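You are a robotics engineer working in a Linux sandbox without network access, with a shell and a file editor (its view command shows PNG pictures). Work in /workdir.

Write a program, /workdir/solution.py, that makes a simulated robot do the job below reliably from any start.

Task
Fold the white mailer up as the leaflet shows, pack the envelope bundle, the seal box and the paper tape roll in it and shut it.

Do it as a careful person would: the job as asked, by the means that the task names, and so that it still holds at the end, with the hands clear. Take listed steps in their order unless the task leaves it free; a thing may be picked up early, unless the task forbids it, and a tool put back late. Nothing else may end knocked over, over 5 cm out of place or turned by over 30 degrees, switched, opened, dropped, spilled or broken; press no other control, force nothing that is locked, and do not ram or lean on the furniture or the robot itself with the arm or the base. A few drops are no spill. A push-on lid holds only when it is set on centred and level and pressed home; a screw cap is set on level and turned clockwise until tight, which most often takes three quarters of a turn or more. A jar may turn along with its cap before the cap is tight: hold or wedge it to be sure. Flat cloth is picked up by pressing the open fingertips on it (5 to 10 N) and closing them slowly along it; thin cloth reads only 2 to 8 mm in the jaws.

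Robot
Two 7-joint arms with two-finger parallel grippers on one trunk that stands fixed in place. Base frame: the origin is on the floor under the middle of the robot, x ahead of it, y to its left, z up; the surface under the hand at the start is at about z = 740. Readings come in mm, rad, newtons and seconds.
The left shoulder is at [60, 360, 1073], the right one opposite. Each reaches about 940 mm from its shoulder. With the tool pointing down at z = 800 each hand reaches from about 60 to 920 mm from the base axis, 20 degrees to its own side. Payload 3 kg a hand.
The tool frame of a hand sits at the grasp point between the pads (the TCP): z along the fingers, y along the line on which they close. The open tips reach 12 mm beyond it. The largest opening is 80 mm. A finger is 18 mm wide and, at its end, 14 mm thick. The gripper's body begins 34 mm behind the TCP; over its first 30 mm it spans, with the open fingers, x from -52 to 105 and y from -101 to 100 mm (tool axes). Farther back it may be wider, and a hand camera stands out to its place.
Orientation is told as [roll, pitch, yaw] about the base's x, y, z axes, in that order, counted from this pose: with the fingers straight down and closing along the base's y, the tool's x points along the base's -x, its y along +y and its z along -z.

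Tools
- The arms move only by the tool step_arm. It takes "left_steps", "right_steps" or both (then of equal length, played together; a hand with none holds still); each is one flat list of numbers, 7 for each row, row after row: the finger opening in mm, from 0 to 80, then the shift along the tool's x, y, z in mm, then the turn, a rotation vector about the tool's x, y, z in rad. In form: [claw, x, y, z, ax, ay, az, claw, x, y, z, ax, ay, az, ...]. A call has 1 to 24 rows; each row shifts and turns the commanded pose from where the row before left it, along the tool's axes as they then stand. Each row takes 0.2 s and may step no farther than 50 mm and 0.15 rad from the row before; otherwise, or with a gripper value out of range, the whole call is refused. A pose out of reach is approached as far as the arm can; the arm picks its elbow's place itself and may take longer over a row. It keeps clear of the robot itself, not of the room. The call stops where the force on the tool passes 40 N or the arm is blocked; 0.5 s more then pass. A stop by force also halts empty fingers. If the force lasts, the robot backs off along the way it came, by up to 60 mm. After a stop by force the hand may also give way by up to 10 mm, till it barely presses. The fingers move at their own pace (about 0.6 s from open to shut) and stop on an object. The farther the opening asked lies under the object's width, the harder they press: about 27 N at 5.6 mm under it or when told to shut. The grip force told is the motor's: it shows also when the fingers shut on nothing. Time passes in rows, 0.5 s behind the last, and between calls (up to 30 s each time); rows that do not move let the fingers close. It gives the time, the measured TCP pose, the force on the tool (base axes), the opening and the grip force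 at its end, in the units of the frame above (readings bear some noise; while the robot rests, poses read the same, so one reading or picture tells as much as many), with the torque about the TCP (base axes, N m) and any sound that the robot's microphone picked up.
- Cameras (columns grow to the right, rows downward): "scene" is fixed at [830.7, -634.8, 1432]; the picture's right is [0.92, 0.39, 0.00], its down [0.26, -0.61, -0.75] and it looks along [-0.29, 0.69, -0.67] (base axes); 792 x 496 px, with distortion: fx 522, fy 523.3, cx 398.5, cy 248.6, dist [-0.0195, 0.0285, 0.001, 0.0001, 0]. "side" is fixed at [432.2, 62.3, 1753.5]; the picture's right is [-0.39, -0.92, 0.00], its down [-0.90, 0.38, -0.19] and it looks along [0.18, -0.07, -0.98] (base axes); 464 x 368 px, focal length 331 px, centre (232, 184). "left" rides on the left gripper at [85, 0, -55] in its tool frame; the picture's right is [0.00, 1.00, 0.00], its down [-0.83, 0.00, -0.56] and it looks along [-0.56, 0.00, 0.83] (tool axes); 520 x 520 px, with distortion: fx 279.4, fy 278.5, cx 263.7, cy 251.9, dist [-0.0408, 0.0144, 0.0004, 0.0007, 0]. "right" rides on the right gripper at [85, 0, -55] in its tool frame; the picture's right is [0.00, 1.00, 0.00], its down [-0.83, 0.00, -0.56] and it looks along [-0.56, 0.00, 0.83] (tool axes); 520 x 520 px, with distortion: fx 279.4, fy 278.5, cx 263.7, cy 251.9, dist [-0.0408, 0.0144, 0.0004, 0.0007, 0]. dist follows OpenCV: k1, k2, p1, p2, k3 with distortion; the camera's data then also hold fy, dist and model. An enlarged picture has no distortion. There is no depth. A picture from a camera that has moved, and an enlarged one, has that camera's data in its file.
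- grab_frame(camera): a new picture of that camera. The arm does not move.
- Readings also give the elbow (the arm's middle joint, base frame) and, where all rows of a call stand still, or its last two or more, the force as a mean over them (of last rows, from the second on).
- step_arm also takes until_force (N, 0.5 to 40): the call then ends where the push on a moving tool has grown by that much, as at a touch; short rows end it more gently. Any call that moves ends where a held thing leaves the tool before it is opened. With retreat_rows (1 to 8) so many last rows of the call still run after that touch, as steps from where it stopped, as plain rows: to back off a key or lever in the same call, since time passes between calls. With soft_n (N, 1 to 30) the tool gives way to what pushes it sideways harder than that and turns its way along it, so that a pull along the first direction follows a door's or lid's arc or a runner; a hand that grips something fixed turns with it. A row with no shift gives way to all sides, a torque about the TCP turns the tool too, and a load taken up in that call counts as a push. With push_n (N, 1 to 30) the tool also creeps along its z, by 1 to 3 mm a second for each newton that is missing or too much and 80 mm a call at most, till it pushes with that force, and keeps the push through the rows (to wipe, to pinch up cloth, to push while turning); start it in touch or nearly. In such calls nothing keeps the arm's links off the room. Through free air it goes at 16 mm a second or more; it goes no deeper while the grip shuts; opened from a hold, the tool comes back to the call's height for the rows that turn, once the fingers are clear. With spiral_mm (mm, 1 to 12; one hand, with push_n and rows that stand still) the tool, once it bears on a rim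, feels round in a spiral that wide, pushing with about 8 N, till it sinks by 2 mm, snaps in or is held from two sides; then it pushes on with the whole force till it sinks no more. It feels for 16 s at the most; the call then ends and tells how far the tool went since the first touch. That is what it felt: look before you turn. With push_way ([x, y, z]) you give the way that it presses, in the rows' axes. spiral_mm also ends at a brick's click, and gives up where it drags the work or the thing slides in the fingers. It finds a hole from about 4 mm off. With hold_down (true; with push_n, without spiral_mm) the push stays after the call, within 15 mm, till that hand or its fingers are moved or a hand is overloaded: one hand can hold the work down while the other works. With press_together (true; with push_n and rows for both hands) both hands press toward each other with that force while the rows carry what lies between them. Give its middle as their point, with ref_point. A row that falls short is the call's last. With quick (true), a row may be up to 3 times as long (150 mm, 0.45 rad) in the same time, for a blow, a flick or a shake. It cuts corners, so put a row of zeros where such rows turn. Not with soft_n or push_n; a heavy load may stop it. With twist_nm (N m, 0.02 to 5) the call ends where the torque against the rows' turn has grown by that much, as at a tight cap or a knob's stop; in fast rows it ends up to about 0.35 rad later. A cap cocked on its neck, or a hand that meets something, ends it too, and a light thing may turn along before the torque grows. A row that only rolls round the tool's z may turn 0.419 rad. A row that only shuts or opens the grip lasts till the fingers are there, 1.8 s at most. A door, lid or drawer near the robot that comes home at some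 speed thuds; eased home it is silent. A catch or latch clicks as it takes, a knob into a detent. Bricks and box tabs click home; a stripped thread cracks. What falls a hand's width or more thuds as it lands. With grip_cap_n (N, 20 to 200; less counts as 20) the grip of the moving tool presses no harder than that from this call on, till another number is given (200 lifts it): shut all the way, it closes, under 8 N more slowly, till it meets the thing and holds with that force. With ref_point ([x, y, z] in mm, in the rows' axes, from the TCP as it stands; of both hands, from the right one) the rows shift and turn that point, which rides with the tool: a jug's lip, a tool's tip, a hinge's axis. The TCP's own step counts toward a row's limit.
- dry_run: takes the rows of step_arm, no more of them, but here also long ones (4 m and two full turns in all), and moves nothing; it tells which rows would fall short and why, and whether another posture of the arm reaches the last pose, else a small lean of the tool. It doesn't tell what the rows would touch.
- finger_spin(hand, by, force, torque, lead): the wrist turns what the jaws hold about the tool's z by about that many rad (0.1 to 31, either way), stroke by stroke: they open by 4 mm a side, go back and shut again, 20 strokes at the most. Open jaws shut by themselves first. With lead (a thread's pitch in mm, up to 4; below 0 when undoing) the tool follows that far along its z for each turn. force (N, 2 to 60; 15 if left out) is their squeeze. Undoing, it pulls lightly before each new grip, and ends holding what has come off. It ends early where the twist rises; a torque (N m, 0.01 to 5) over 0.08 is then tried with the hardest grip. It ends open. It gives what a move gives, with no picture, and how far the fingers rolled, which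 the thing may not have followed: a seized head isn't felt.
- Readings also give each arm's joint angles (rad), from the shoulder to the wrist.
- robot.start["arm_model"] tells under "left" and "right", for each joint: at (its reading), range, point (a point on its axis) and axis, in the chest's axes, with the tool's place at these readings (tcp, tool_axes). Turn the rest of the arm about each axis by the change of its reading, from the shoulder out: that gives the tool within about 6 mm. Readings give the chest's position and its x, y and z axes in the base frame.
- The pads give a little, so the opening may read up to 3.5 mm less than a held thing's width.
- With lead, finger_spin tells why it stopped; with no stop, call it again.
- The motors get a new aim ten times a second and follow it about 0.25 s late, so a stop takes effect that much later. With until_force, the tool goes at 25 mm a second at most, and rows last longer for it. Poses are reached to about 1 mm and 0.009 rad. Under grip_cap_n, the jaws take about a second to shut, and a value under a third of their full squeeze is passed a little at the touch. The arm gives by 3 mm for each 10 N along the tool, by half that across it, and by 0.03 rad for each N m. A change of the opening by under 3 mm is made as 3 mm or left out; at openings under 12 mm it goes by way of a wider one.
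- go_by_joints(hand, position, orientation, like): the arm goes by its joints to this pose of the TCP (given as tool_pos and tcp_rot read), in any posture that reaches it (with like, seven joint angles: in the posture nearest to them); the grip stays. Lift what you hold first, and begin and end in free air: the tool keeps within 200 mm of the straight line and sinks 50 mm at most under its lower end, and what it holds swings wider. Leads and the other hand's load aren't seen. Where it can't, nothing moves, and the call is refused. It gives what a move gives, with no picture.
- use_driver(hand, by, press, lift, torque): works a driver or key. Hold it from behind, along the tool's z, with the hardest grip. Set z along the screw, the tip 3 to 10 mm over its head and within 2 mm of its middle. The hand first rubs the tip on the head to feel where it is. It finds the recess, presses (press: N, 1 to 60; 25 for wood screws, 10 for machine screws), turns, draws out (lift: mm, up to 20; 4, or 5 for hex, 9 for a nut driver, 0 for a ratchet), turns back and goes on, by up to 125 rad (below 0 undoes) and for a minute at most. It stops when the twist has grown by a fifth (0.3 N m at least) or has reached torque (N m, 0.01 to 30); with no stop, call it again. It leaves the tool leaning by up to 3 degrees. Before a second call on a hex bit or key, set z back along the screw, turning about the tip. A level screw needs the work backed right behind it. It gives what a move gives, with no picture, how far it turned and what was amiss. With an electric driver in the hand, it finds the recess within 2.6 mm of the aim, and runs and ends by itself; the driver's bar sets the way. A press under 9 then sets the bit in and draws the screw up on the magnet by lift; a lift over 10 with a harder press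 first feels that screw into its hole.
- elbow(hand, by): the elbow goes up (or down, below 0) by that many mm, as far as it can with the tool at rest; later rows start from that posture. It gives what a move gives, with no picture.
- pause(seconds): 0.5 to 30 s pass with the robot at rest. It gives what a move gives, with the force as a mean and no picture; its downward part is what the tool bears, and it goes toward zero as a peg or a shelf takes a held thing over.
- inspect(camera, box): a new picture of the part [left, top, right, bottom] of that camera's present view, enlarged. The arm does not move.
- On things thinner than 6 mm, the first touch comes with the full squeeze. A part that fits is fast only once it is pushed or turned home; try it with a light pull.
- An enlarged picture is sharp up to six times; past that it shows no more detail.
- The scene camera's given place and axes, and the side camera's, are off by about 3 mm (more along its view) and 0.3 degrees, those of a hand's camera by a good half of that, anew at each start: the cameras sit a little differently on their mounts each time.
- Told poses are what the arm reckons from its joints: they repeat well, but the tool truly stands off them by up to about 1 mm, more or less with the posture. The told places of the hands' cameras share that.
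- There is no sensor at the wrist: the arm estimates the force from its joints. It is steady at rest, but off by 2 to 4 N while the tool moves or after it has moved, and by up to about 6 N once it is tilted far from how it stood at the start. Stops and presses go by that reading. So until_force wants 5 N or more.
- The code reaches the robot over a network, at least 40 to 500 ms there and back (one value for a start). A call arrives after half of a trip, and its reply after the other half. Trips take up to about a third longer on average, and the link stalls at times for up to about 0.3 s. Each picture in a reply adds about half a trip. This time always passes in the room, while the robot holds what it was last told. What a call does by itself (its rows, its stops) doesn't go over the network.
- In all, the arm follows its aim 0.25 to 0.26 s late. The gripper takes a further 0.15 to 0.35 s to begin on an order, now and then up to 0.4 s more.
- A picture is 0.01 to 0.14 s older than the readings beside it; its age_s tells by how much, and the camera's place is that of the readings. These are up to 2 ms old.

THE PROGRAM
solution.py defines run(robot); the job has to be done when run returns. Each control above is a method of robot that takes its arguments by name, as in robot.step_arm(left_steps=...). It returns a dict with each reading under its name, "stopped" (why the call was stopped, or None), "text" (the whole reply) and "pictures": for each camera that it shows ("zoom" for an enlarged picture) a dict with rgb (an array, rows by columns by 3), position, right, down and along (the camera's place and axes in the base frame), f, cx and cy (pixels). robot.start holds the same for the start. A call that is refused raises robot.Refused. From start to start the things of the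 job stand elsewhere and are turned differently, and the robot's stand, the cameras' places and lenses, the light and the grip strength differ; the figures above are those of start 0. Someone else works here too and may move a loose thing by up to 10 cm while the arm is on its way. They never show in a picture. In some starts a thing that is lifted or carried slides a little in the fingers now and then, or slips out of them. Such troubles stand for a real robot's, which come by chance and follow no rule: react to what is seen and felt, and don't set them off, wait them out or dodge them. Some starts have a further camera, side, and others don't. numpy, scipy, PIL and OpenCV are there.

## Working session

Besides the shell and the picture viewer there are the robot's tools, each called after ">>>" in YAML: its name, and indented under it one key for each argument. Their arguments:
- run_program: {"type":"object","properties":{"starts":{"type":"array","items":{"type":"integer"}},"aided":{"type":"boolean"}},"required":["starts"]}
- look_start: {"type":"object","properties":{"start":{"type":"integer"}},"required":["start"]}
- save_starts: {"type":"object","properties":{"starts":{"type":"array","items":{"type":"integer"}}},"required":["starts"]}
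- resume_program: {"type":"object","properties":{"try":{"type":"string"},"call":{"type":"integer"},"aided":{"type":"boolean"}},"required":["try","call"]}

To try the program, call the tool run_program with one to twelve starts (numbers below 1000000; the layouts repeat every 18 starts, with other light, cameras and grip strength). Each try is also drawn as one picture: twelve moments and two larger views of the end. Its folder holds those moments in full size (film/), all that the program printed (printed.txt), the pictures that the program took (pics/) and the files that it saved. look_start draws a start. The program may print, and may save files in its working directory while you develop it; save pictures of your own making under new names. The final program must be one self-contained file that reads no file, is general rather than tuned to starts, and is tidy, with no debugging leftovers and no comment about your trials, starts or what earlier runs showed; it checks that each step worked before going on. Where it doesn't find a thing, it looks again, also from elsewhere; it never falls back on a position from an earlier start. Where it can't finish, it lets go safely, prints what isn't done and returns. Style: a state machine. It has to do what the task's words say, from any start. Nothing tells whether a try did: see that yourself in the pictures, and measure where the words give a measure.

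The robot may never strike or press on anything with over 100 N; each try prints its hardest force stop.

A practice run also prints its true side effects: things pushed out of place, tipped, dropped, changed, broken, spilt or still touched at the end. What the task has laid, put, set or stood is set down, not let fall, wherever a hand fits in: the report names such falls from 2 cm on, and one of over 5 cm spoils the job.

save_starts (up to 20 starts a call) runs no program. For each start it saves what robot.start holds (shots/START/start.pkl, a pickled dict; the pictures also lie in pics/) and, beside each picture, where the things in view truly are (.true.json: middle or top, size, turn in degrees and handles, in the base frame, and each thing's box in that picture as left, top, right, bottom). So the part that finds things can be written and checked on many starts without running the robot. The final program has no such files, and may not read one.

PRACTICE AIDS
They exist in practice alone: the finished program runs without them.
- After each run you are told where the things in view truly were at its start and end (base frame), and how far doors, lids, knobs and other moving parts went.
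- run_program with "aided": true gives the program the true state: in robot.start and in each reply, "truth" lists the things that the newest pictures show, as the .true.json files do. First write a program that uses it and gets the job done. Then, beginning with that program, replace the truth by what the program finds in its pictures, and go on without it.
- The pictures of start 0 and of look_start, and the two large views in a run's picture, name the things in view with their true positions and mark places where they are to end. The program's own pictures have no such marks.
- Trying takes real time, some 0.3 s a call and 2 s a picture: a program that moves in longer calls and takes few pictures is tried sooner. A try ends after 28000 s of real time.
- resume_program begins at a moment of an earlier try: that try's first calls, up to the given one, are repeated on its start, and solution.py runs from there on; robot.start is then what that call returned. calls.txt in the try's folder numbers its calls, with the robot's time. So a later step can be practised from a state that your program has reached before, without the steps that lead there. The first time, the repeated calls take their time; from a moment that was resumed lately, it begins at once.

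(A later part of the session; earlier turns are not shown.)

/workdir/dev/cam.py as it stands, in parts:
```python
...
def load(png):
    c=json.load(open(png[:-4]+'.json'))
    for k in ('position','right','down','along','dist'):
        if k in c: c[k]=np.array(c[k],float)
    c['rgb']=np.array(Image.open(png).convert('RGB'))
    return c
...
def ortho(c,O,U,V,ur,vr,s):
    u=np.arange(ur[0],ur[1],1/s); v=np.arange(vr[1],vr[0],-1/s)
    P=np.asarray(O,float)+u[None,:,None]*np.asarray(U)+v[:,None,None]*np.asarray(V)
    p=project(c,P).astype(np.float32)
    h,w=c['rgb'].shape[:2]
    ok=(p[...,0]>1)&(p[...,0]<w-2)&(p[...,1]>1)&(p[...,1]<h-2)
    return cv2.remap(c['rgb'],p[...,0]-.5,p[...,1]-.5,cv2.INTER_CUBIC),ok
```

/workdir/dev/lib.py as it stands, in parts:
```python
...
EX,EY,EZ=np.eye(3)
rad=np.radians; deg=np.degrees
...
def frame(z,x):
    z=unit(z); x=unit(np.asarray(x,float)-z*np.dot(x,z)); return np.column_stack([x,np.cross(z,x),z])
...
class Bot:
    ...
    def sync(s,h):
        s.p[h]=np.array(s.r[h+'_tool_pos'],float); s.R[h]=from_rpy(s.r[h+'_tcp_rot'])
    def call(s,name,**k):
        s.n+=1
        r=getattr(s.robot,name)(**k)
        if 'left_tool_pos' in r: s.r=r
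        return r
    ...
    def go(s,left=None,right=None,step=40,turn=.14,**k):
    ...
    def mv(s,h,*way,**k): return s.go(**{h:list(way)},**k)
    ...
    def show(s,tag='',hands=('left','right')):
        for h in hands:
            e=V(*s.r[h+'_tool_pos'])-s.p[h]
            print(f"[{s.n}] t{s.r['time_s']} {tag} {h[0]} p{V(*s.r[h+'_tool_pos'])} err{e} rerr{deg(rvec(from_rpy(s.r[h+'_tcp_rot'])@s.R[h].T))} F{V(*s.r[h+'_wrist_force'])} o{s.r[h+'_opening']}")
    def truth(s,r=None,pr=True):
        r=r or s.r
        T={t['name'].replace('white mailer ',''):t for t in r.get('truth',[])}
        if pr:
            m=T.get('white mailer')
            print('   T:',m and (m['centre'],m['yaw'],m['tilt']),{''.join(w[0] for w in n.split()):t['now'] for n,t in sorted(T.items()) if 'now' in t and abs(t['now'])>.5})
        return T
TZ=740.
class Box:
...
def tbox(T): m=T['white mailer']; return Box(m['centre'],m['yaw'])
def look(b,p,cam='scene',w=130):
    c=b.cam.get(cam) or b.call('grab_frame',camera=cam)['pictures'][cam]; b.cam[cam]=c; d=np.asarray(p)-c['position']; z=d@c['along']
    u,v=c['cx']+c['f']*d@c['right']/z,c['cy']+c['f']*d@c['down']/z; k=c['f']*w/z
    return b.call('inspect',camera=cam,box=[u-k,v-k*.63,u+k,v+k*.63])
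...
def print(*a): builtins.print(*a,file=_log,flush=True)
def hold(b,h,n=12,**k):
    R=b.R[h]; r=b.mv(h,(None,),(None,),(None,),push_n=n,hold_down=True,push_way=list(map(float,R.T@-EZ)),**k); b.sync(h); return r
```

```bash
cd /workdir; ls; cat dev/lib.py; cat dev/mk.sh; cat dev/L
```

```text
dev
pics
runs
shots
solution.py
start0
summ.py
import numpy as np, time, json
from scipy.spatial.transform import Rotation as Rot
np.set_printoptions(precision=1,suppress=True,linewidth=200)
DOWN=np.diag([-1.,1,-1])
EX,EY,EZ=np.eye(3)
rad=np.radians; deg=np.degrees
def V(*a): return np.array(a,float)
def unit(v): return np.asarray(v,float)/np.linalg.norm(v)
def rot(axis,d): return Rot.from_rotvec(unit(axis)*rad(d)).as_matrix()
def from_rpy(rpy): return Rot.from_euler('xyz',rpy).as_matrix()@DOWN
def to_rpy(R): return Rot.from_matrix(R@DOWN).as_euler('xyz')
def frame(z,x):
    z=unit(z); x=unit(np.asarray(x,float)-z*np.dot(x,z)); return np.column_stack([x,np.cross(z,x),z])
def rvec(R): return Rot.from_matrix(R).as_rotvec()
class Bot:
    def __init__(s,robot):
        s.robot=robot; s.r=robot.start; s.p={}; s.R={}; s.o={}; s.n=0; s.cam=dict(robot.start['pictures'])
        for h in ('left','right'): s.sync(h); s.o[h]=float(np.clip(s.r[h+'_opening'],0,80))
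    def sync(s,h):
        s.p[h]=np.array(s.r[h+'_tool_pos'],float); s.R[h]=from_rpy(s.r[h+'_tcp_rot'])
    def call(s,name,**k):
        s.n+=1
        r=getattr(s.robot,name)(**k)
        if 'left_tool_pos' in r: s.r=r
        return r
    def rows(s,h,way,step,turn):
        p,R,o=s.p[h],s.R[h],s.o[h]; out=[]
        for w in way:
            p1=p if w[0] is None else np.asarray(w[0],float); R1=R if len(w)<2 or w[1] is None else w[1]; o1=o if len(w)<3 or w[2] is None else w[2]
            rv=rvec(R.T@R1); n=max(1,int(np.ceil(np.linalg.norm(p1-p)/step-1e-6)),int(np.ceil(np.linalg.norm(rv)/turn-1e-6)))
            out+=[(p+(p1-p)*i/n,R@Rot.from_rotvec(rv*i/n).as_matrix(),o1) for i in range(1,n+1)]
            p,R,o=p1,R1,o1
        return out
    def flat(s,h,poses):
        p,R=s.p[h],s.R[h]; f=[]
        for p1,R1,o in poses:
            f+=[float(o),*map(float,R.T@(p1-p)),*map(float,rvec(R.T@R1))]; p,R=p1,R1
        return f
    def go(s,left=None,right=None,step=40,turn=.14,**k):
        P={h:s.rows(h,w,step,turn) for h,w in (('left',left),('right',right)) if w}
        n=max(map(len,P.values()))
        for h in P: P[h]+=[P[h][-1]]*(n-len(P[h]))
        for i in range(0,n,24):
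            r=s.call('step_arm',**{h+'_steps':s.flat(h,P[h][i:i+24]) for h in P},**k)
            for h in P: s.p[h],s.R[h],s.o[h]=P[h][i:i+24][-1]
            if r['stopped']:
                print('  STOP',r['stopped'][:110])
                for h in P: s.sync(h)
                return r
        return r
    def mv(s,h,*way,**k): return s.go(**{h:list(way)},**k)
    def jump(s,h,p,R,like=None):
        k={} if like is None else {'like':list(map(float,like))}
        r=s.call('go_by_joints',hand=h,position=list(map(float,p)),orientation=list(map(float,to_rpy(R))),**k)
        s.p[h],s.R[h]=np.array(p,float),R
        return r
    def show(s,tag='',hands=('left','right')):
        for h in hands:
            e=V(*s.r[h+'_tool_pos'])-s.p[h]
            print(f"[{s.n}] t{s.r['time_s']} {tag} {h[0]} p{V(*s.r[h+'_tool_pos'])} err{e} rerr{deg(rvec(from_rpy(s.r[h+'_tcp_rot'])@s.R[h].T))} F{V(*s.r[h+'_wrist_force'])} o{s.r[h+'_opening']}")
    def truth(s,r=None,pr=True):
        r=r or s.r
        T={t['name'].replace('white mailer ',''):t for t in r.get('truth',[])}
        if pr:
            m=T.get('white mailer')
            print('   T:',m and (m['centre'],m['yaw'],m['tilt']),{''.join(w[0] for w in n.split()):t['now'] for n,t in sorted(T.items()) if 'now' in t and abs(t['now'])>.5})
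        return T
TZ=740.
class Box:
    def __init__(s,c,yaw): s.c=V(c[0],c[1],TZ); s.yaw=yaw; s.R=rot(EZ,yaw)
    def P(s,*p): return s.c+s.R@(V(*p) if len(p)>1 else np.asarray(p[0],float))
    def inv(s,p): return s.R.T@(np.asarray(p,float)-s.c)
def tbox(T): m=T['white mailer']; return Box(m['centre'],m['yaw'])
def look(b,p,cam='scene',w=130):
    c=b.cam.get(cam) or b.call('grab_frame',camera=cam)['pictures'][cam]; b.cam[cam]=c; d=np.asarray(p)-c['position']; z=d@c['along']
    u,v=c['cx']+c['f']*d@c['right']/z,c['cy']+c['f']*d@c['down']/z; k=c['f']*w/z
    return b.call('inspect',camera=cam,box=[u-k,v-k*.63,u+k,v+k*.63])
import builtins
_log=open('log.txt','w')
def print(*a): builtins.print(*a,file=_log,flush=True)
def hold(b,h,n=12,**k):
    R=b.R[h]; r=b.mv(h,(None,),(None,),(None,),push_n=n,hold_down=True,push_way=list(map(float,R.T@-EZ)),**k); b.sync(h); return r
#!/bin/sh
cat /workdir/dev/lib.py "$@" > /workdir/solution.py
#!/bin/sh
d=$(ls -d /workdir/runs/* | tail -1); date; echo $d; cat $d/log.txt $d/printed.txt 2>/dev/null | tail -${1:-100}
```

View /workdir/start0/pics/000_scene.png

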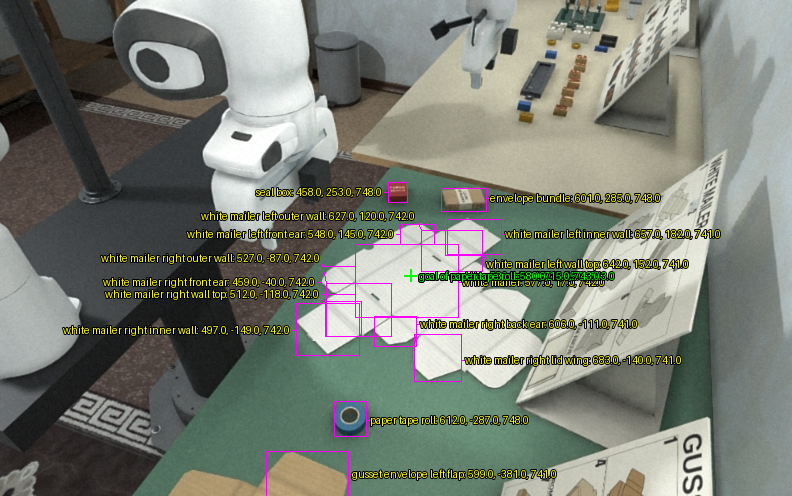

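```bash
cd /workdir; cat dev/cam.py; python3 -c "
import json
d=json.load(open('shots/5/pics/000_scene.true.json'))
for t in (d if isinstance(d,list) else d.get('things',d)): print(t)
" | cut -c1-330; ls shots/5 shots/5/pics; cat dev/e8.py
```

```text
import json, numpy as np, cv2
from PIL import Image
def load(png):
    c=json.load(open(png[:-4]+'.json'))
    for k in ('position','right','down','along','dist'):
        if k in c: c[k]=np.array(c[k],float)
    c['rgb']=np.array(Image.open(png).convert('RGB'))
    return c
def project(c,P):
    P=np.asarray(P,float)-c['position']
    z=P@c['along']; x=P@c['right']/z; y=P@c['down']/z
    if 'dist' in c:
        k1,k2,p1,p2,k3=c['dist']; r2=x*x+y*y; g=1+k1*r2+k2*r2*r2+k3*r2**3
        x,y=x*g+2*p1*x*y+p2*(r2+2*x*x), y*g+p1*(r2+2*y*y)+2*p2*x*y
    return np.stack([c['cx']+c['f']*x,c['cy']+c.get('fy',c['f'])*y],-1)
def ortho(c,O,U,V,ur,vr,s):
    u=np.arange(ur[0],ur[1],1/s); v=np.arange(vr[1],vr[0],-1/s)
    P=np.asarray(O,float)+u[None,:,None]*np.asarray(U)+v[:,None,None]*np.asarray(V)
    p=project(c,P).astype(np.float32)
    h,w=c['rgb'].shape[:2]
    ok=(p[...,0]>1)&(p[...,0]<w-2)&(p[...,1]>1)&(p[...,1]<h-2)
    return cv2.remap(c['rgb'],p[...,0]-.5,p[...,1]-.5,cv2.INTER_CUBIC),ok
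{'name': 'white mailer', 'centre': [645.0, -19.0, 741.0], 'size': [166.0, 103.0, 3.0], 'yaw': -175.0, 'tilt': 0, 'foot_top_z': [740.0, 743.0], 'box': [399, 237, 506, 294]}
{'name': 'envelope bundle', 'centre': [509.0, 253.0, 748.0], 'size': [56.0, 87.0, 17.0], 'yaw': 90.0, 'tilt': 0, 'foot_top_z': [740.0, 757.0], 'box': [335, 173, 342, 195]}
{'name': 'white mailer inside', 'top': [645.0, -23.0, 743.0], 'size': [122.0, 76.0], 'yaw': -175.0}
{'name': 'seal box', 'centre': [735.0, 184.0, 748.0], 'size': [40.0, 52.0, 16.0], 'yaw': -41.0, 'tilt': 0, 'foot_top_z': [740.0, 756.0], 'box': [455, 178, 484, 202]}
{'name': 'paper tape roll', 'centre': [490.0, -314.0, 748.0], 'size': [46.0, 46.0, 16.0], 'yaw': -21.0, 'tilt': 0, 'foot_top_z': [740.0, 756.0], 'box': [377, 402, 411, 438]}
{'name': 'white mailer right lid wing', 'centre': [566.0, -192.0, 741.0], 'handles': [[544.0, -204.0, 741.0]], 'moves': 'turns', 'axis': [-0.09, 1.0, 0.0], 'pivot': [589.0, -188.0, 741.0], 'now': 0.0, 'shut_open': [90.0, 0.0], 'box': [409, 320, 452, 364]}
{'name': 'white mailer front wall', 'centre': [637.0, 63.0, 741.0], 'moves': 'turns', 'axis': [1.0, 0.09, 0.0], 'pivot': [640.0, 32.0, 741.0], 'now': 0.0, 'shut_open': [90.0, 0.0], 'box': [391, 217, 482, 253]}
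{'name': 'white mailer right back ear', 'centre': [551.0, -110.0, 741.0], 'handles': [[534.0, -108.0, 741.0]], 'moves': 'turns', 'axis': [-0.09, 1.0, 0.0], 'pivot': [573.0, -110.0, 741.0], 'now': 0.0, 'shut_open': [90.0, 0.0], 'box': [391, 294, 428, 321]}
{'name': 'white mailer left front ear', 'centre': [739.0, 72.0, 741.0], 'handles': [[757.0, 69.0, 741.0]], 'moves': 'turns', 'axis': [0.09, -1.0, 0.0], 'pivot': [717.0, 72.0, 741.0], 'now': -0.0, 'shut_open': [90.0, 0.0], 'box': [470, 216, 503, 237]}
{'name': 'white mailer right front ear', 'centre': [535.0, 52.0, 741.0], 'handles': [[519.0, 47.0, 741.0]], 'moves': 'turns', 'axis': [-0.09, 1.0, 0.0], 'pivot': [558.0, 57.0, 741.0], 'now': -0.0, 'shut_open': [90.0, 0.0], 'box': [369, 232, 400, 257]}
{'name': 'white mailer right inner wall', 'centre': [462.0, -37.0, 741.0], 'handles': [[439.0, -39.0, 741.0]], 'moves': 'turns', 'axis': [-0.09, 1.0, 0.0], 'pivot': [493.0, -34.0, 741.0], 'now': -0.0, 'shut_open': [90.0, 0.0], 'box': [328, 262, 374, 307]}
{'name': 'white mailer right wall top', 'centre': [496.0, -33.0, 741.0], 'moves': 'turns', 'axis': [-0.09, 1.0, 0.0], 'pivot': [499.0, -33.0, 741.0], 'now': -0.0, 'shut_open': [90.0, 0.0], 'box': [362, 261, 378, 300]}
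{'name': 'white mailer lid', 'centre': [661.0, -183.0, 741.0], 'moves': 'turns', 'axis': [-1.0, -0.09, 0.0], 'pivot': [656.0, -133.0, 741.0], 'now': -0.0, 'shut_open': [90.0, 0.0], 'box': [432, 300, 542, 368]}
{'name': 'white mailer tuck flap', 'centre': [668.0, -260.0, 741.0], 'handles': [[670.0, -280.0, 741.0]], 'moves': 'turns', 'axis': [-1.0, -0.09, 0.0], 'pivot': [665.0, -232.0, 741.0], 'now': -0.0, 'shut_open': [90.0, 0.0], 'box': [457, 347, 551, 396]}
{'name': 'gusset envelope left flap', 'centre': [600.0, -380.0, 741.0], 'handles': [[600.0, -368.0, 741.0]], 'moves': 'turns', 'axis': [1.0, 0.0, 0.0], 'pivot': [600.0, -400.0, 741.0], 'now': -0.0, 'shut_open': [90.0, 0.0], 'box': [446, 435, 530, 474]}
{'name': 'white mailer right outer wall', 'centre': [531.0, -30.0, 741.0], 'moves': 'turns', 'axis': [-0.09, 1.0, 0.0], 'pivot': [562.0, -27.0, 741.0], 'now': -0.0, 'shut_open': [90.0, 0.0], 'box': [365, 253, 415, 301]}
shots/5:
pics
start.pkl

shots/5/pics:
000_left.json
000_left.png
000_left.true.json
000_right.json
000_right.png
000_right.true.json
000_scene.json
000_scene.png
000_scene.true.json
000_side.json
000_side.png
000_side.true.json
def run(robot):
    b=Bot(robot); B=tbox(b.truth())
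    R=B.R@frame(-EZ,-EY)
    b.go(right=[(B.P(240,-25,150),R,0)],left=[(B.P(0,0,150),R,80),(B.P(0,0,19),)])
    b.mv('left',(B.P(0,0,5),),until_force=5); b.show('touch',['left']); z=b.p['left'][2]-TZ
    b.truth(b.call('grab_frame',camera='side'))
    for (c,yaw,st,dz) in (((578,-100),-90,4,1),((558,-100),-93,10,1),((588,-100),-90,10,1),((568,-100),-90,20,2)):
        B=Box(c,yaw)
        b.mv('left',(B.P(0,0,z-dz),)); 
        b.mv('left',(B.P(0,0,z-dz),B.R@frame(-EZ,-EY)),step=st); b.show(f'drag {c} {st}',['left']); b.truth()
    B=tbox(b.truth()); R=B.R@frame(-EZ,-EY)
    b.mv('left',(B.P(0,0,25),),(B.P(-70,-10,25),R),(B.P(-70,-10,18),)); hold(b,'left',15)
    # side chain
    b.mv('right',(B.P(236,-25,60),R),(B.P(236,-25,17),)); b.mv('right',(B.P(236,-25,5),),until_force=6); b.show('touch')
    z0=b.p['right'][2]-TZ+.5
    def at(a,d): return (B.P(83.3+(131.2-d)*np.cos(rad(a))+13.5,-25,z0+(131.2-d)*np.sin(rad(a))),)
    b.mv('right',at(0,5),step=3); b.show('in',['right']); b.truth()
    last=0
    for a in (6,15,30,45):
        b.mv('right',*[at(x,5) for x in np.arange(last,a+1,3)]); b.show(f'a{a}',['right']); b.truth(); last=a
    look(b,B.P(120,0,30),w=200)
    b.mv('right',at(40,-25)); b.truth()
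    # lid chain
    b.mv('right',(b.p['right']+60*EZ,),(B.P(30,287,150),B.R@frame(-EZ,-EY),40),(B.P(30,287,z0+6),))
    b.mv('right',(B.P(30,287,5),),until_force=6); b.show('touch'); z0=b.p['right'][2]-TZ+.5
    b.truth(look(b,B.P(0,150,30),w=200))
    def at(a,d): return (B.P(30,51.5+(219.5-d)*np.cos(rad(a))+9,z0+(219.5-d)*np.sin(rad(a))),)
    b.mv('right',at(0,5),step=3); b.show('in',['right']); b.truth()
    last=0
    for a in (4,10,20,30,40):
        b.mv('right',*[at(x,5) for x in np.arange(last,a+1,2)]); b.show(f'a{a}',['right']); b.truth(); last=a
    look(b,B.P(0,150,30),w=200)
    b.mv('right',at(40,-25)); b.truth()
```

```bash
cd /workdir; cat > dev/geo.py <<'E'
import numpy as np
from scipy.spatial.transform import Rotation as Rot
def rot(axis,d): a=np.asarray(axis,float); return Rot.from_rotvec(a/np.linalg.norm(a)*np.radians(d)).as_matrix()
def arc(c,r,a0,a1,n=5): return [(c[0]+r*np.cos(t),c[1]+r*np.sin(t)) for t in np.radians(np.linspace(a0,a1,n))]
def panels():
    P={'floor':(None,None,None,[(-83.3,-51.5),(83.3,-51.5),(83.3,51.5),(-83.3,51.5)]),
       'fw':('floor',(0,-51.5),(-1,0),[(-80.5,-51.5),(80.5,-51.5),(80.5,-115)]+arc((0,-115),11,0,180,7)+[(-80.5,-115)]),
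       'bw':('floor',(0,51.5),(1,0),[(-80.5,51.5),(80.5,51.5),(80.5,114.6),(-80.5,114.6)]),
       'l':('bw',(0,114.6),(1,0),[(-73,114.6),(73,114.6),(73,214.2),(-73,214.2)]),
       'tf':('l',(0,214.2),(1,0),[(-67.5,214.2),(67.5,214.2)]+arc((45.5,249),22,0,90)+arc((-45.5,249),22,90,180))}
    ear=[(3.5,0),(3.5,43),(7,47),(45.5,47),(60,22),(61.5,0)]
    for n,s in (('r',1),('l',-1)):
        ax=(0,-s)
        P[n+'fe']=('fw',(s*79.9,0),ax,[(s*(79.9+l),-51.5-h) for h,l in ear])
        P[n+'be']=('bw',(s*79.9,0),ax,[(s*(79.9+l),51.5+h) for h,l in ear])
        P[n+'ow']=('floor',(s*83.3,0),ax,[(s*83.3,-53),(s*146.3,-53),(s*146.3,53),(s*83.3,53)])
        P[n+'wt']=(n+'ow',(s*146.3,0),ax,[(s*146.3,-53),(s*153.1,-53),(s*153.1,53),(s*146.3,53)])
        P[n+'iw']=(n+'wt',(s*153.1,0),ax,[(s*u,v) for u,v in [(153.1,-49),(214.5,-45.5),(214.5,-9.5),(217.5,-9.5),(217.5,9.5),(214.5,9.5),(214.5,45.5),(153.1,49)]])
        P[n+'lw']=('l',(s*72,0),ax,[(s*u,v) for u,v in [(72,117),(92,122),(110,134),(122,147),(126.5,159),(126.5,188.5),(73,207.5)]])
    return P
PAN=panels()
def poses(A):
    T={}
    for n,(par,pt,ax,poly) in PAN.items():
        if par is None: T[n]=(np.eye(3),np.zeros(3)); continue
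        R=rot((*ax,0),A.get(n,0)); c=np.array((*pt,1.15)); Rp,tp=T[par]
        T[n]=(Rp@R,Rp@(c-R@c)+tp)
    return T
def polys(A):
    T=poses(A); return {n:np.array([(*p,1.15) for p in PAN[n][3]])@T[n][0].T+T[n][1] for n in PAN}
E
cat > dev/map.py <<'E'
import sys,json,glob; sys.path.insert(0,'dev')
from geo import *; from cam import *
from PIL import Image,ImageDraw
S=.36
tiles=[]
for s in range(18):
    T={}
    for f in glob.glob(f'shots/{s}/pics/*.true.json'):
        d=json.load(open(f))
        for t in (d if isinstance(d,list) else d['things']): T[t['name']]=t
    c=load(f'shots/{s}/pics/000_side.png')
    im,ok=ortho(c,(0,0,740),(0,-1,0),(1,0,0),(-550,600),(280,1000),S)
    im=Image.fromarray(im); D=ImageDraw.Draw(im)
    px=lambda p:((-p[1]+550)*S,(1000-p[0])*S)
    for n,t in T.items():
        if 'size' in t and 'centre' in t and 'now' not in t:
            R=rot((0,0,1),t['yaw']); w,h=t['size'][:2]
            D.polygon([px(np.array(t['centre'])+R@(a*w/2,b*h/2,0)) for a,b in((1,1),(1,-1),(-1,-1),(-1,1))],outline='yellow')
    m=T['white mailer']; R=rot((0,0,1),m['yaw'])
    for p in polys({}).values(): D.polygon([px(np.array(m['centre'])+R@q) for q in p],outline='red')
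    for x in range(300,1000,100): D.line([px((x,550)),px((x,530))],fill='cyan'); 
    for y in range(-500,600,100): D.line([px((280,y)),px((300,y))],fill='cyan' if y else 'red')
    D.text((5,5),str(s),fill='magenta'); tiles.append(np.array(im))
    print(s,m['centre'][:2],m['yaw'],{n:(t['centre'][:2]) for n,t in T.items() if n in('envelope bundle','seal box','paper tape roll')},[ (n,t['centre']) for n,t in T.items() if 'centre' in t and not n.startswith(('white mailer','gusset envelope ')) and n not in('envelope bundle','seal box','paper tape roll')])
Image.fromarray(np.vstack([np.hstack(tiles[i*3:i*3+3]) for i in range(6)])).save('pics/map.png')
E
python3 dev/map.py | cut -c1-260
```

```text
0 [577.0, 17.0] -116.0 {'envelope bundle': [601.0, 285.0], 'seal box': [458.0, 253.0], 'paper tape roll': [612.0, -287.0]} []
1 [687.0, -92.0] 114.0 {'envelope bundle': [528.0, 138.0], 'seal box': [698.0, 150.0], 'paper tape roll': [697.0, -407.0]} []
2 [558.0, -100.0] -93.0 {'envelope bundle': [657.0, 190.0], 'seal box': [758.0, 138.0], 'paper tape roll': [695.0, -286.0]} []
3 [667.0, -82.0] 77.0 {'envelope bundle': [720.0, 292.0], 'seal box': [467.0, 148.0], 'paper tape roll': [523.0, -330.0]} []
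4 [555.0, 56.0] -126.0 {'envelope bundle': [474.0, 328.0], 'seal box': [692.0, 292.0], 'paper tape roll': [466.0, -226.0]} []
5 [645.0, -19.0] -175.0 {'envelope bundle': [509.0, 253.0], 'seal box': [735.0, 184.0], 'paper tape roll': [490.0, -314.0]} []
6 [650.0, -115.0] -36.0 {'envelope bundle': [696.0, 249.0], 'seal box': [488.0, 214.0], 'paper tape roll': [545.0, -273.0]} []
7 [560.0, -76.0] 43.0 {'envelope bundle': [451.0, 211.0], 'seal box': [650.0, 170.0], 'paper tape roll': [547.0, -310.0]} []
8 [547.0, -49.0] -105.0 {'envelope bundle': [545.0, 236.0], 'seal box': [717.0, 167.0], 'paper tape roll': [729.0, -341.0]} []
9 [576.0, 91.0] -175.0 {'envelope bundle': [497.0, 275.0], 'seal box': [700.0, 276.0], 'paper tape roll': [504.0, -310.0]} []
10 [476.0, -180.0] -27.0 {'envelope bundle': [484.0, 163.0], 'seal box': [642.0, 130.0], 'paper tape roll': [463.0, -386.0]} [('gusset envelope', [550.0, -600.0, 741.0])]
11 [563.0, -6.0] -137.0 {'envelope bundle': [427.0, 168.0], 'seal box': [759.0, 186.0], 'paper tape roll': [399.0, -229.0]} []
12 [567.0, 32.0] -128.0 {'envelope bundle': [595.0, 348.0], 'seal box': [820.0, 283.0], 'paper tape roll': [651.0, -276.0]} []
13 [549.0, -2.0] -176.0 {'envelope bundle': [413.0, 169.0], 'seal box': [583.0, 182.0], 'paper tape roll': [428.0, -396.0]} []
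14 [619.0, -156.0] -110.0 {'envelope bundle': [560.0, 47.0], 'seal box': [794.0, 44.0], 'paper tape roll': [671.0, -363.0]} []
15 [632.0, -137.0] 147.0 {'envelope bundle': [647.0, 121.0], 'seal box': [464.0, 194.0], 'paper tape roll': [485.0, -461.0]} []
16 [487.0, -138.0] -109.0 {'envelope bundle': [412.0, 116.0], 'seal box': [730.0, 36.0], 'paper tape roll': [500.0, -406.0]} []
17 [572.0, 23.0] -152.0 {'envelope bundle': [470.0, 266.0], 'seal box': [652.0, 338.0], 'paper tape roll': [488.0, -201.0]} []
```

View /workdir/pics/map.png

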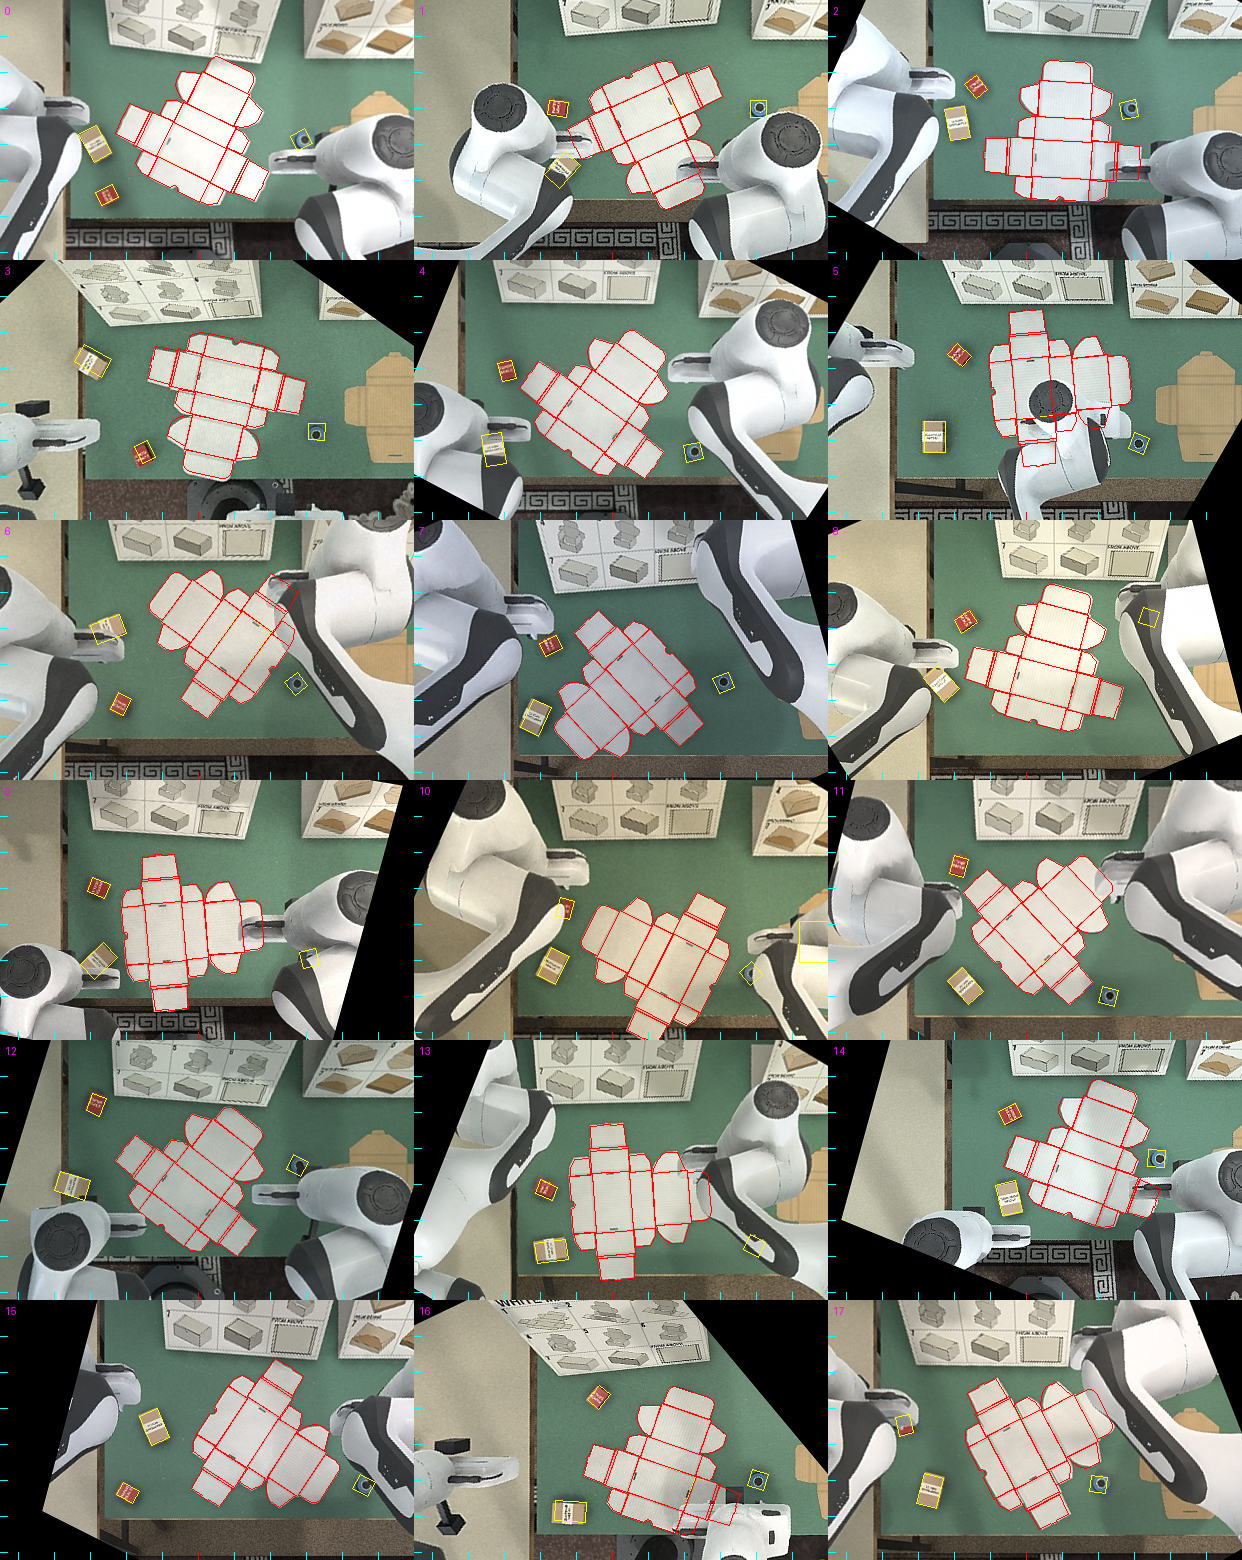

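```bash
cd /workdir; cat > dev/e9.py <<'E'
def run(robot):
    b=Bot(robot); B=tbox(b.truth())
    R=B.R@frame(-EZ,-EY)
    b.go(right=[(B.P(240,-25,150),R,0)],left=[(B.P(0,0,150),R,80),(B.P(0,0,19),)])
    b.truth(b.call('grab_frame',camera='side'))
    for (c,yaw,st,n) in (((578,-100),-90,3,6),((558,-100),-93,6,6),((588,-100),-80,10,6),((568,-100),-90,5,10)):
        B=Box(c,yaw); hold(b,'left',n); b.show('held',['left']); z=b.p['left'][2]-TZ
        b.mv('left',(B.P(0,0,z),B.R@frame(-EZ,-EY)),step=st,turn=st/200,push_n=n); b.show(f'drag {c} {st}',['left']); b.truth(); b.sync('left')
    B=tbox(b.truth()); R=B.R@frame(-EZ,-EY)
    b.mv('left',(B.P(0,0,25),),(B.P(-85,-30,25),R),(B.P(-85,-30,18),)); b.mv('left',(B.P(-70,-42,18),)); hold(b,'left',15)
    # side chain
    b.mv('right',(B.P(236,-25,60),R),(B.P(236,-25,17),)); b.mv('right',(B.P(236,-25,5),),until_force=6); b.show('touch')
    z0=b.p['right'][2]-TZ+.5
    def at(a,d): return (B.P(83.3+(131.2-d)*np.cos(rad(a))+13.5,-25,z0+(131.2-d)*np.sin(rad(a))),)
    b.mv('right',at(0,5),step=3); b.show('in',['right']); b.truth()
    last=0
    for a in (30,45,55):
        b.mv('right',*[at(x,5+x/10) for x in np.arange(last,a+1,2.5)]); b.show(f'a{a}',['right']); b.truth(); last=a
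    b.call('pause',seconds=4); b.truth()
    look(b,B.P(120,0,30),w=200)
    b.mv('right',at(50,-5),at(40,-25)); b.truth()
    b.call('pause',seconds=2); b.truth()
E
dev/mk.sh dev/e9.py
```

```text
(no output)
```

>>> run_program:
  starts: [2]
  aided: true

```text
start 2: the program ran to its end; ended at 45 s after 23 calls; force stops 0; side effects: post box is still touched; post box left side is still touched; picture: runs/018_start2/film.png
truly, at the start (base frame, mm): white mailer middle [558.0, -100.0, 741.0], turned -93.0 degrees; envelope bundle middle [657.0, 190.0, 748.0], turned -80.0 degrees; white mailer inside top [562.0, -101.0, 743.0], turned -93.0 degrees; seal box middle [758.0, 138.0, 748.0], turned 129.0 degrees; paper tape roll middle [695.0, -286.0, 748.0], turned 103.0 degrees; white mailer right wall top middle [549.0, -250.0, 741.0], turned to -0.0 degrees (shut 90.0, open 0.0); white mailer right outer wall middle [551.0, -215.0, 741.0], turned to -0.0 degrees (shut 90.0, open 0.0); white mailer right inner wall middle [547.0, -284.0, 741.0], turned to -0.0 degrees (shut 90.0, open 0.0); white mailer right front ear middle [471.0, -198.0, 741.0], turned to -0.0 degrees (shut 90.0, open 0.0); white mailer right back ear middle [634.0, -208.0, 741.0], turned to 0.0 degrees (shut 90.0, open 0.0); white mailer front wall middle [476.0, -96.0, 741.0], turned to 0.0 degrees (shut 90.0, open 0.0); white mailer left inner wall middle [569.0, 83.0, 741.0], turned to -0.0 degrees (shut 90.0, open 0.0); white mailer back wall middle [641.0, -105.0, 741.0], turned to -0.0 degrees (shut 90.0, open 0.0); white mailer right lid wing middle [717.0, -205.0, 741.0], turned to 0.0 degrees (shut 90.0, open 0.0); white mailer left wall top middle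 [567.0, 49.0, 741.0], turned to -0.0 degrees (shut 90.0, open 0.0); white mailer left back ear middle [646.0, -3.0, 741.0], turned to 0.0 degrees (shut 90.0, open 0.0)
truly, at the end (base frame, mm): white mailer middle [564.0, -103.0, 741.0], turned -93.0 degrees; envelope bundle middle [657.0, 190.0, 748.0], turned -80.0 degrees; white mailer inside top [568.0, -104.0, 743.0], turned -93.0 degrees; seal box middle [758.0, 138.0, 748.0], turned 129.0 degrees; paper tape roll middle [695.0, -286.0, 748.0], turned 103.0 degrees; white mailer left front ear middle [487.0, 3.0, 742.0], turned to 0.0 degrees (shut 90.0, open 0.0); white mailer left outer wall middle [569.0, 11.0, 741.0], turned to -0.0 degrees (shut 90.0, open 0.0); white mailer left wall top middle [571.0, 46.0, 741.0], turned to 0.3 degrees (shut 90.0, open 0.0); white mailer front wall middle [481.0, -99.0, 742.0], turned to 0.1 degrees (shut 90.0, open 0.0); white mailer right inner wall middle [555.0, -287.0, 746.0], turned to 1.4 degrees (shut 90.0, open 0.0); white mailer left inner wall middle [573.0, 80.0, 742.0], turned to -0.0 degrees (shut 90.0, open 0.0); white mailer left back ear middle [650.0, -5.0, 742.0], turned to 0.0 degrees (shut 90.0, open 0.0); white mailer right wall top middle [557.0, -253.0, 742.0], turned to 6.4 degrees (shut 90.0, open 0.0); white mailer back wall middle [647.0, -107.0, 742.0], turned to -0.0 degrees (shut 90.0, open 0.0); white mailer right outer wall middle [558.0, -218.0, 742.0], turned to 0.0 degrees (shut 90.0, open 0.0); white mailer right front ear middle [477.0, -202.0, 742.0], turned to 0.0 degrees (shut 90.0, open 0.0)
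truly, parts that move: white mailer right wall top turns from 90 (shut) to 0 (open) degrees: -0 at the start, -0 to 24.7 on the way, 6.4 at the end; white mailer right outer wall turns from 90 (shut) to 0 (open) degrees: -0 at the start, -0 to 9.7 on the way, 0 at the end; white mailer right inner wall turns from 90 (shut) to 0 (open) degrees: -0 at the start, -0 to 16.3 on the way, 1.4 at the end; white mailer right front ear turns from 90 (shut) to 0 (open) degrees: -0 at the start, -0 to -0 on the way, 0 at the end; white mailer right back ear turns from 90 (shut) to 0 (open) degrees: 0 at the start, 0 to 0.1 on the way, 0.1 at the end; white mailer front wall turns from 90 (shut) to 0 (open) degrees: 0 at the start, 0 to 0.1 on the way, 0.1 at the end; white mailer left inner wall turns from 90 (shut) to 0 (open) degrees: -0 at the start, -0 to -0 on the way, -0 at the end; white mailer back wall turns from 90 (shut) to 0 (open) degrees: -0 at the start, -0 to -0 on the way, -0 at the end
```

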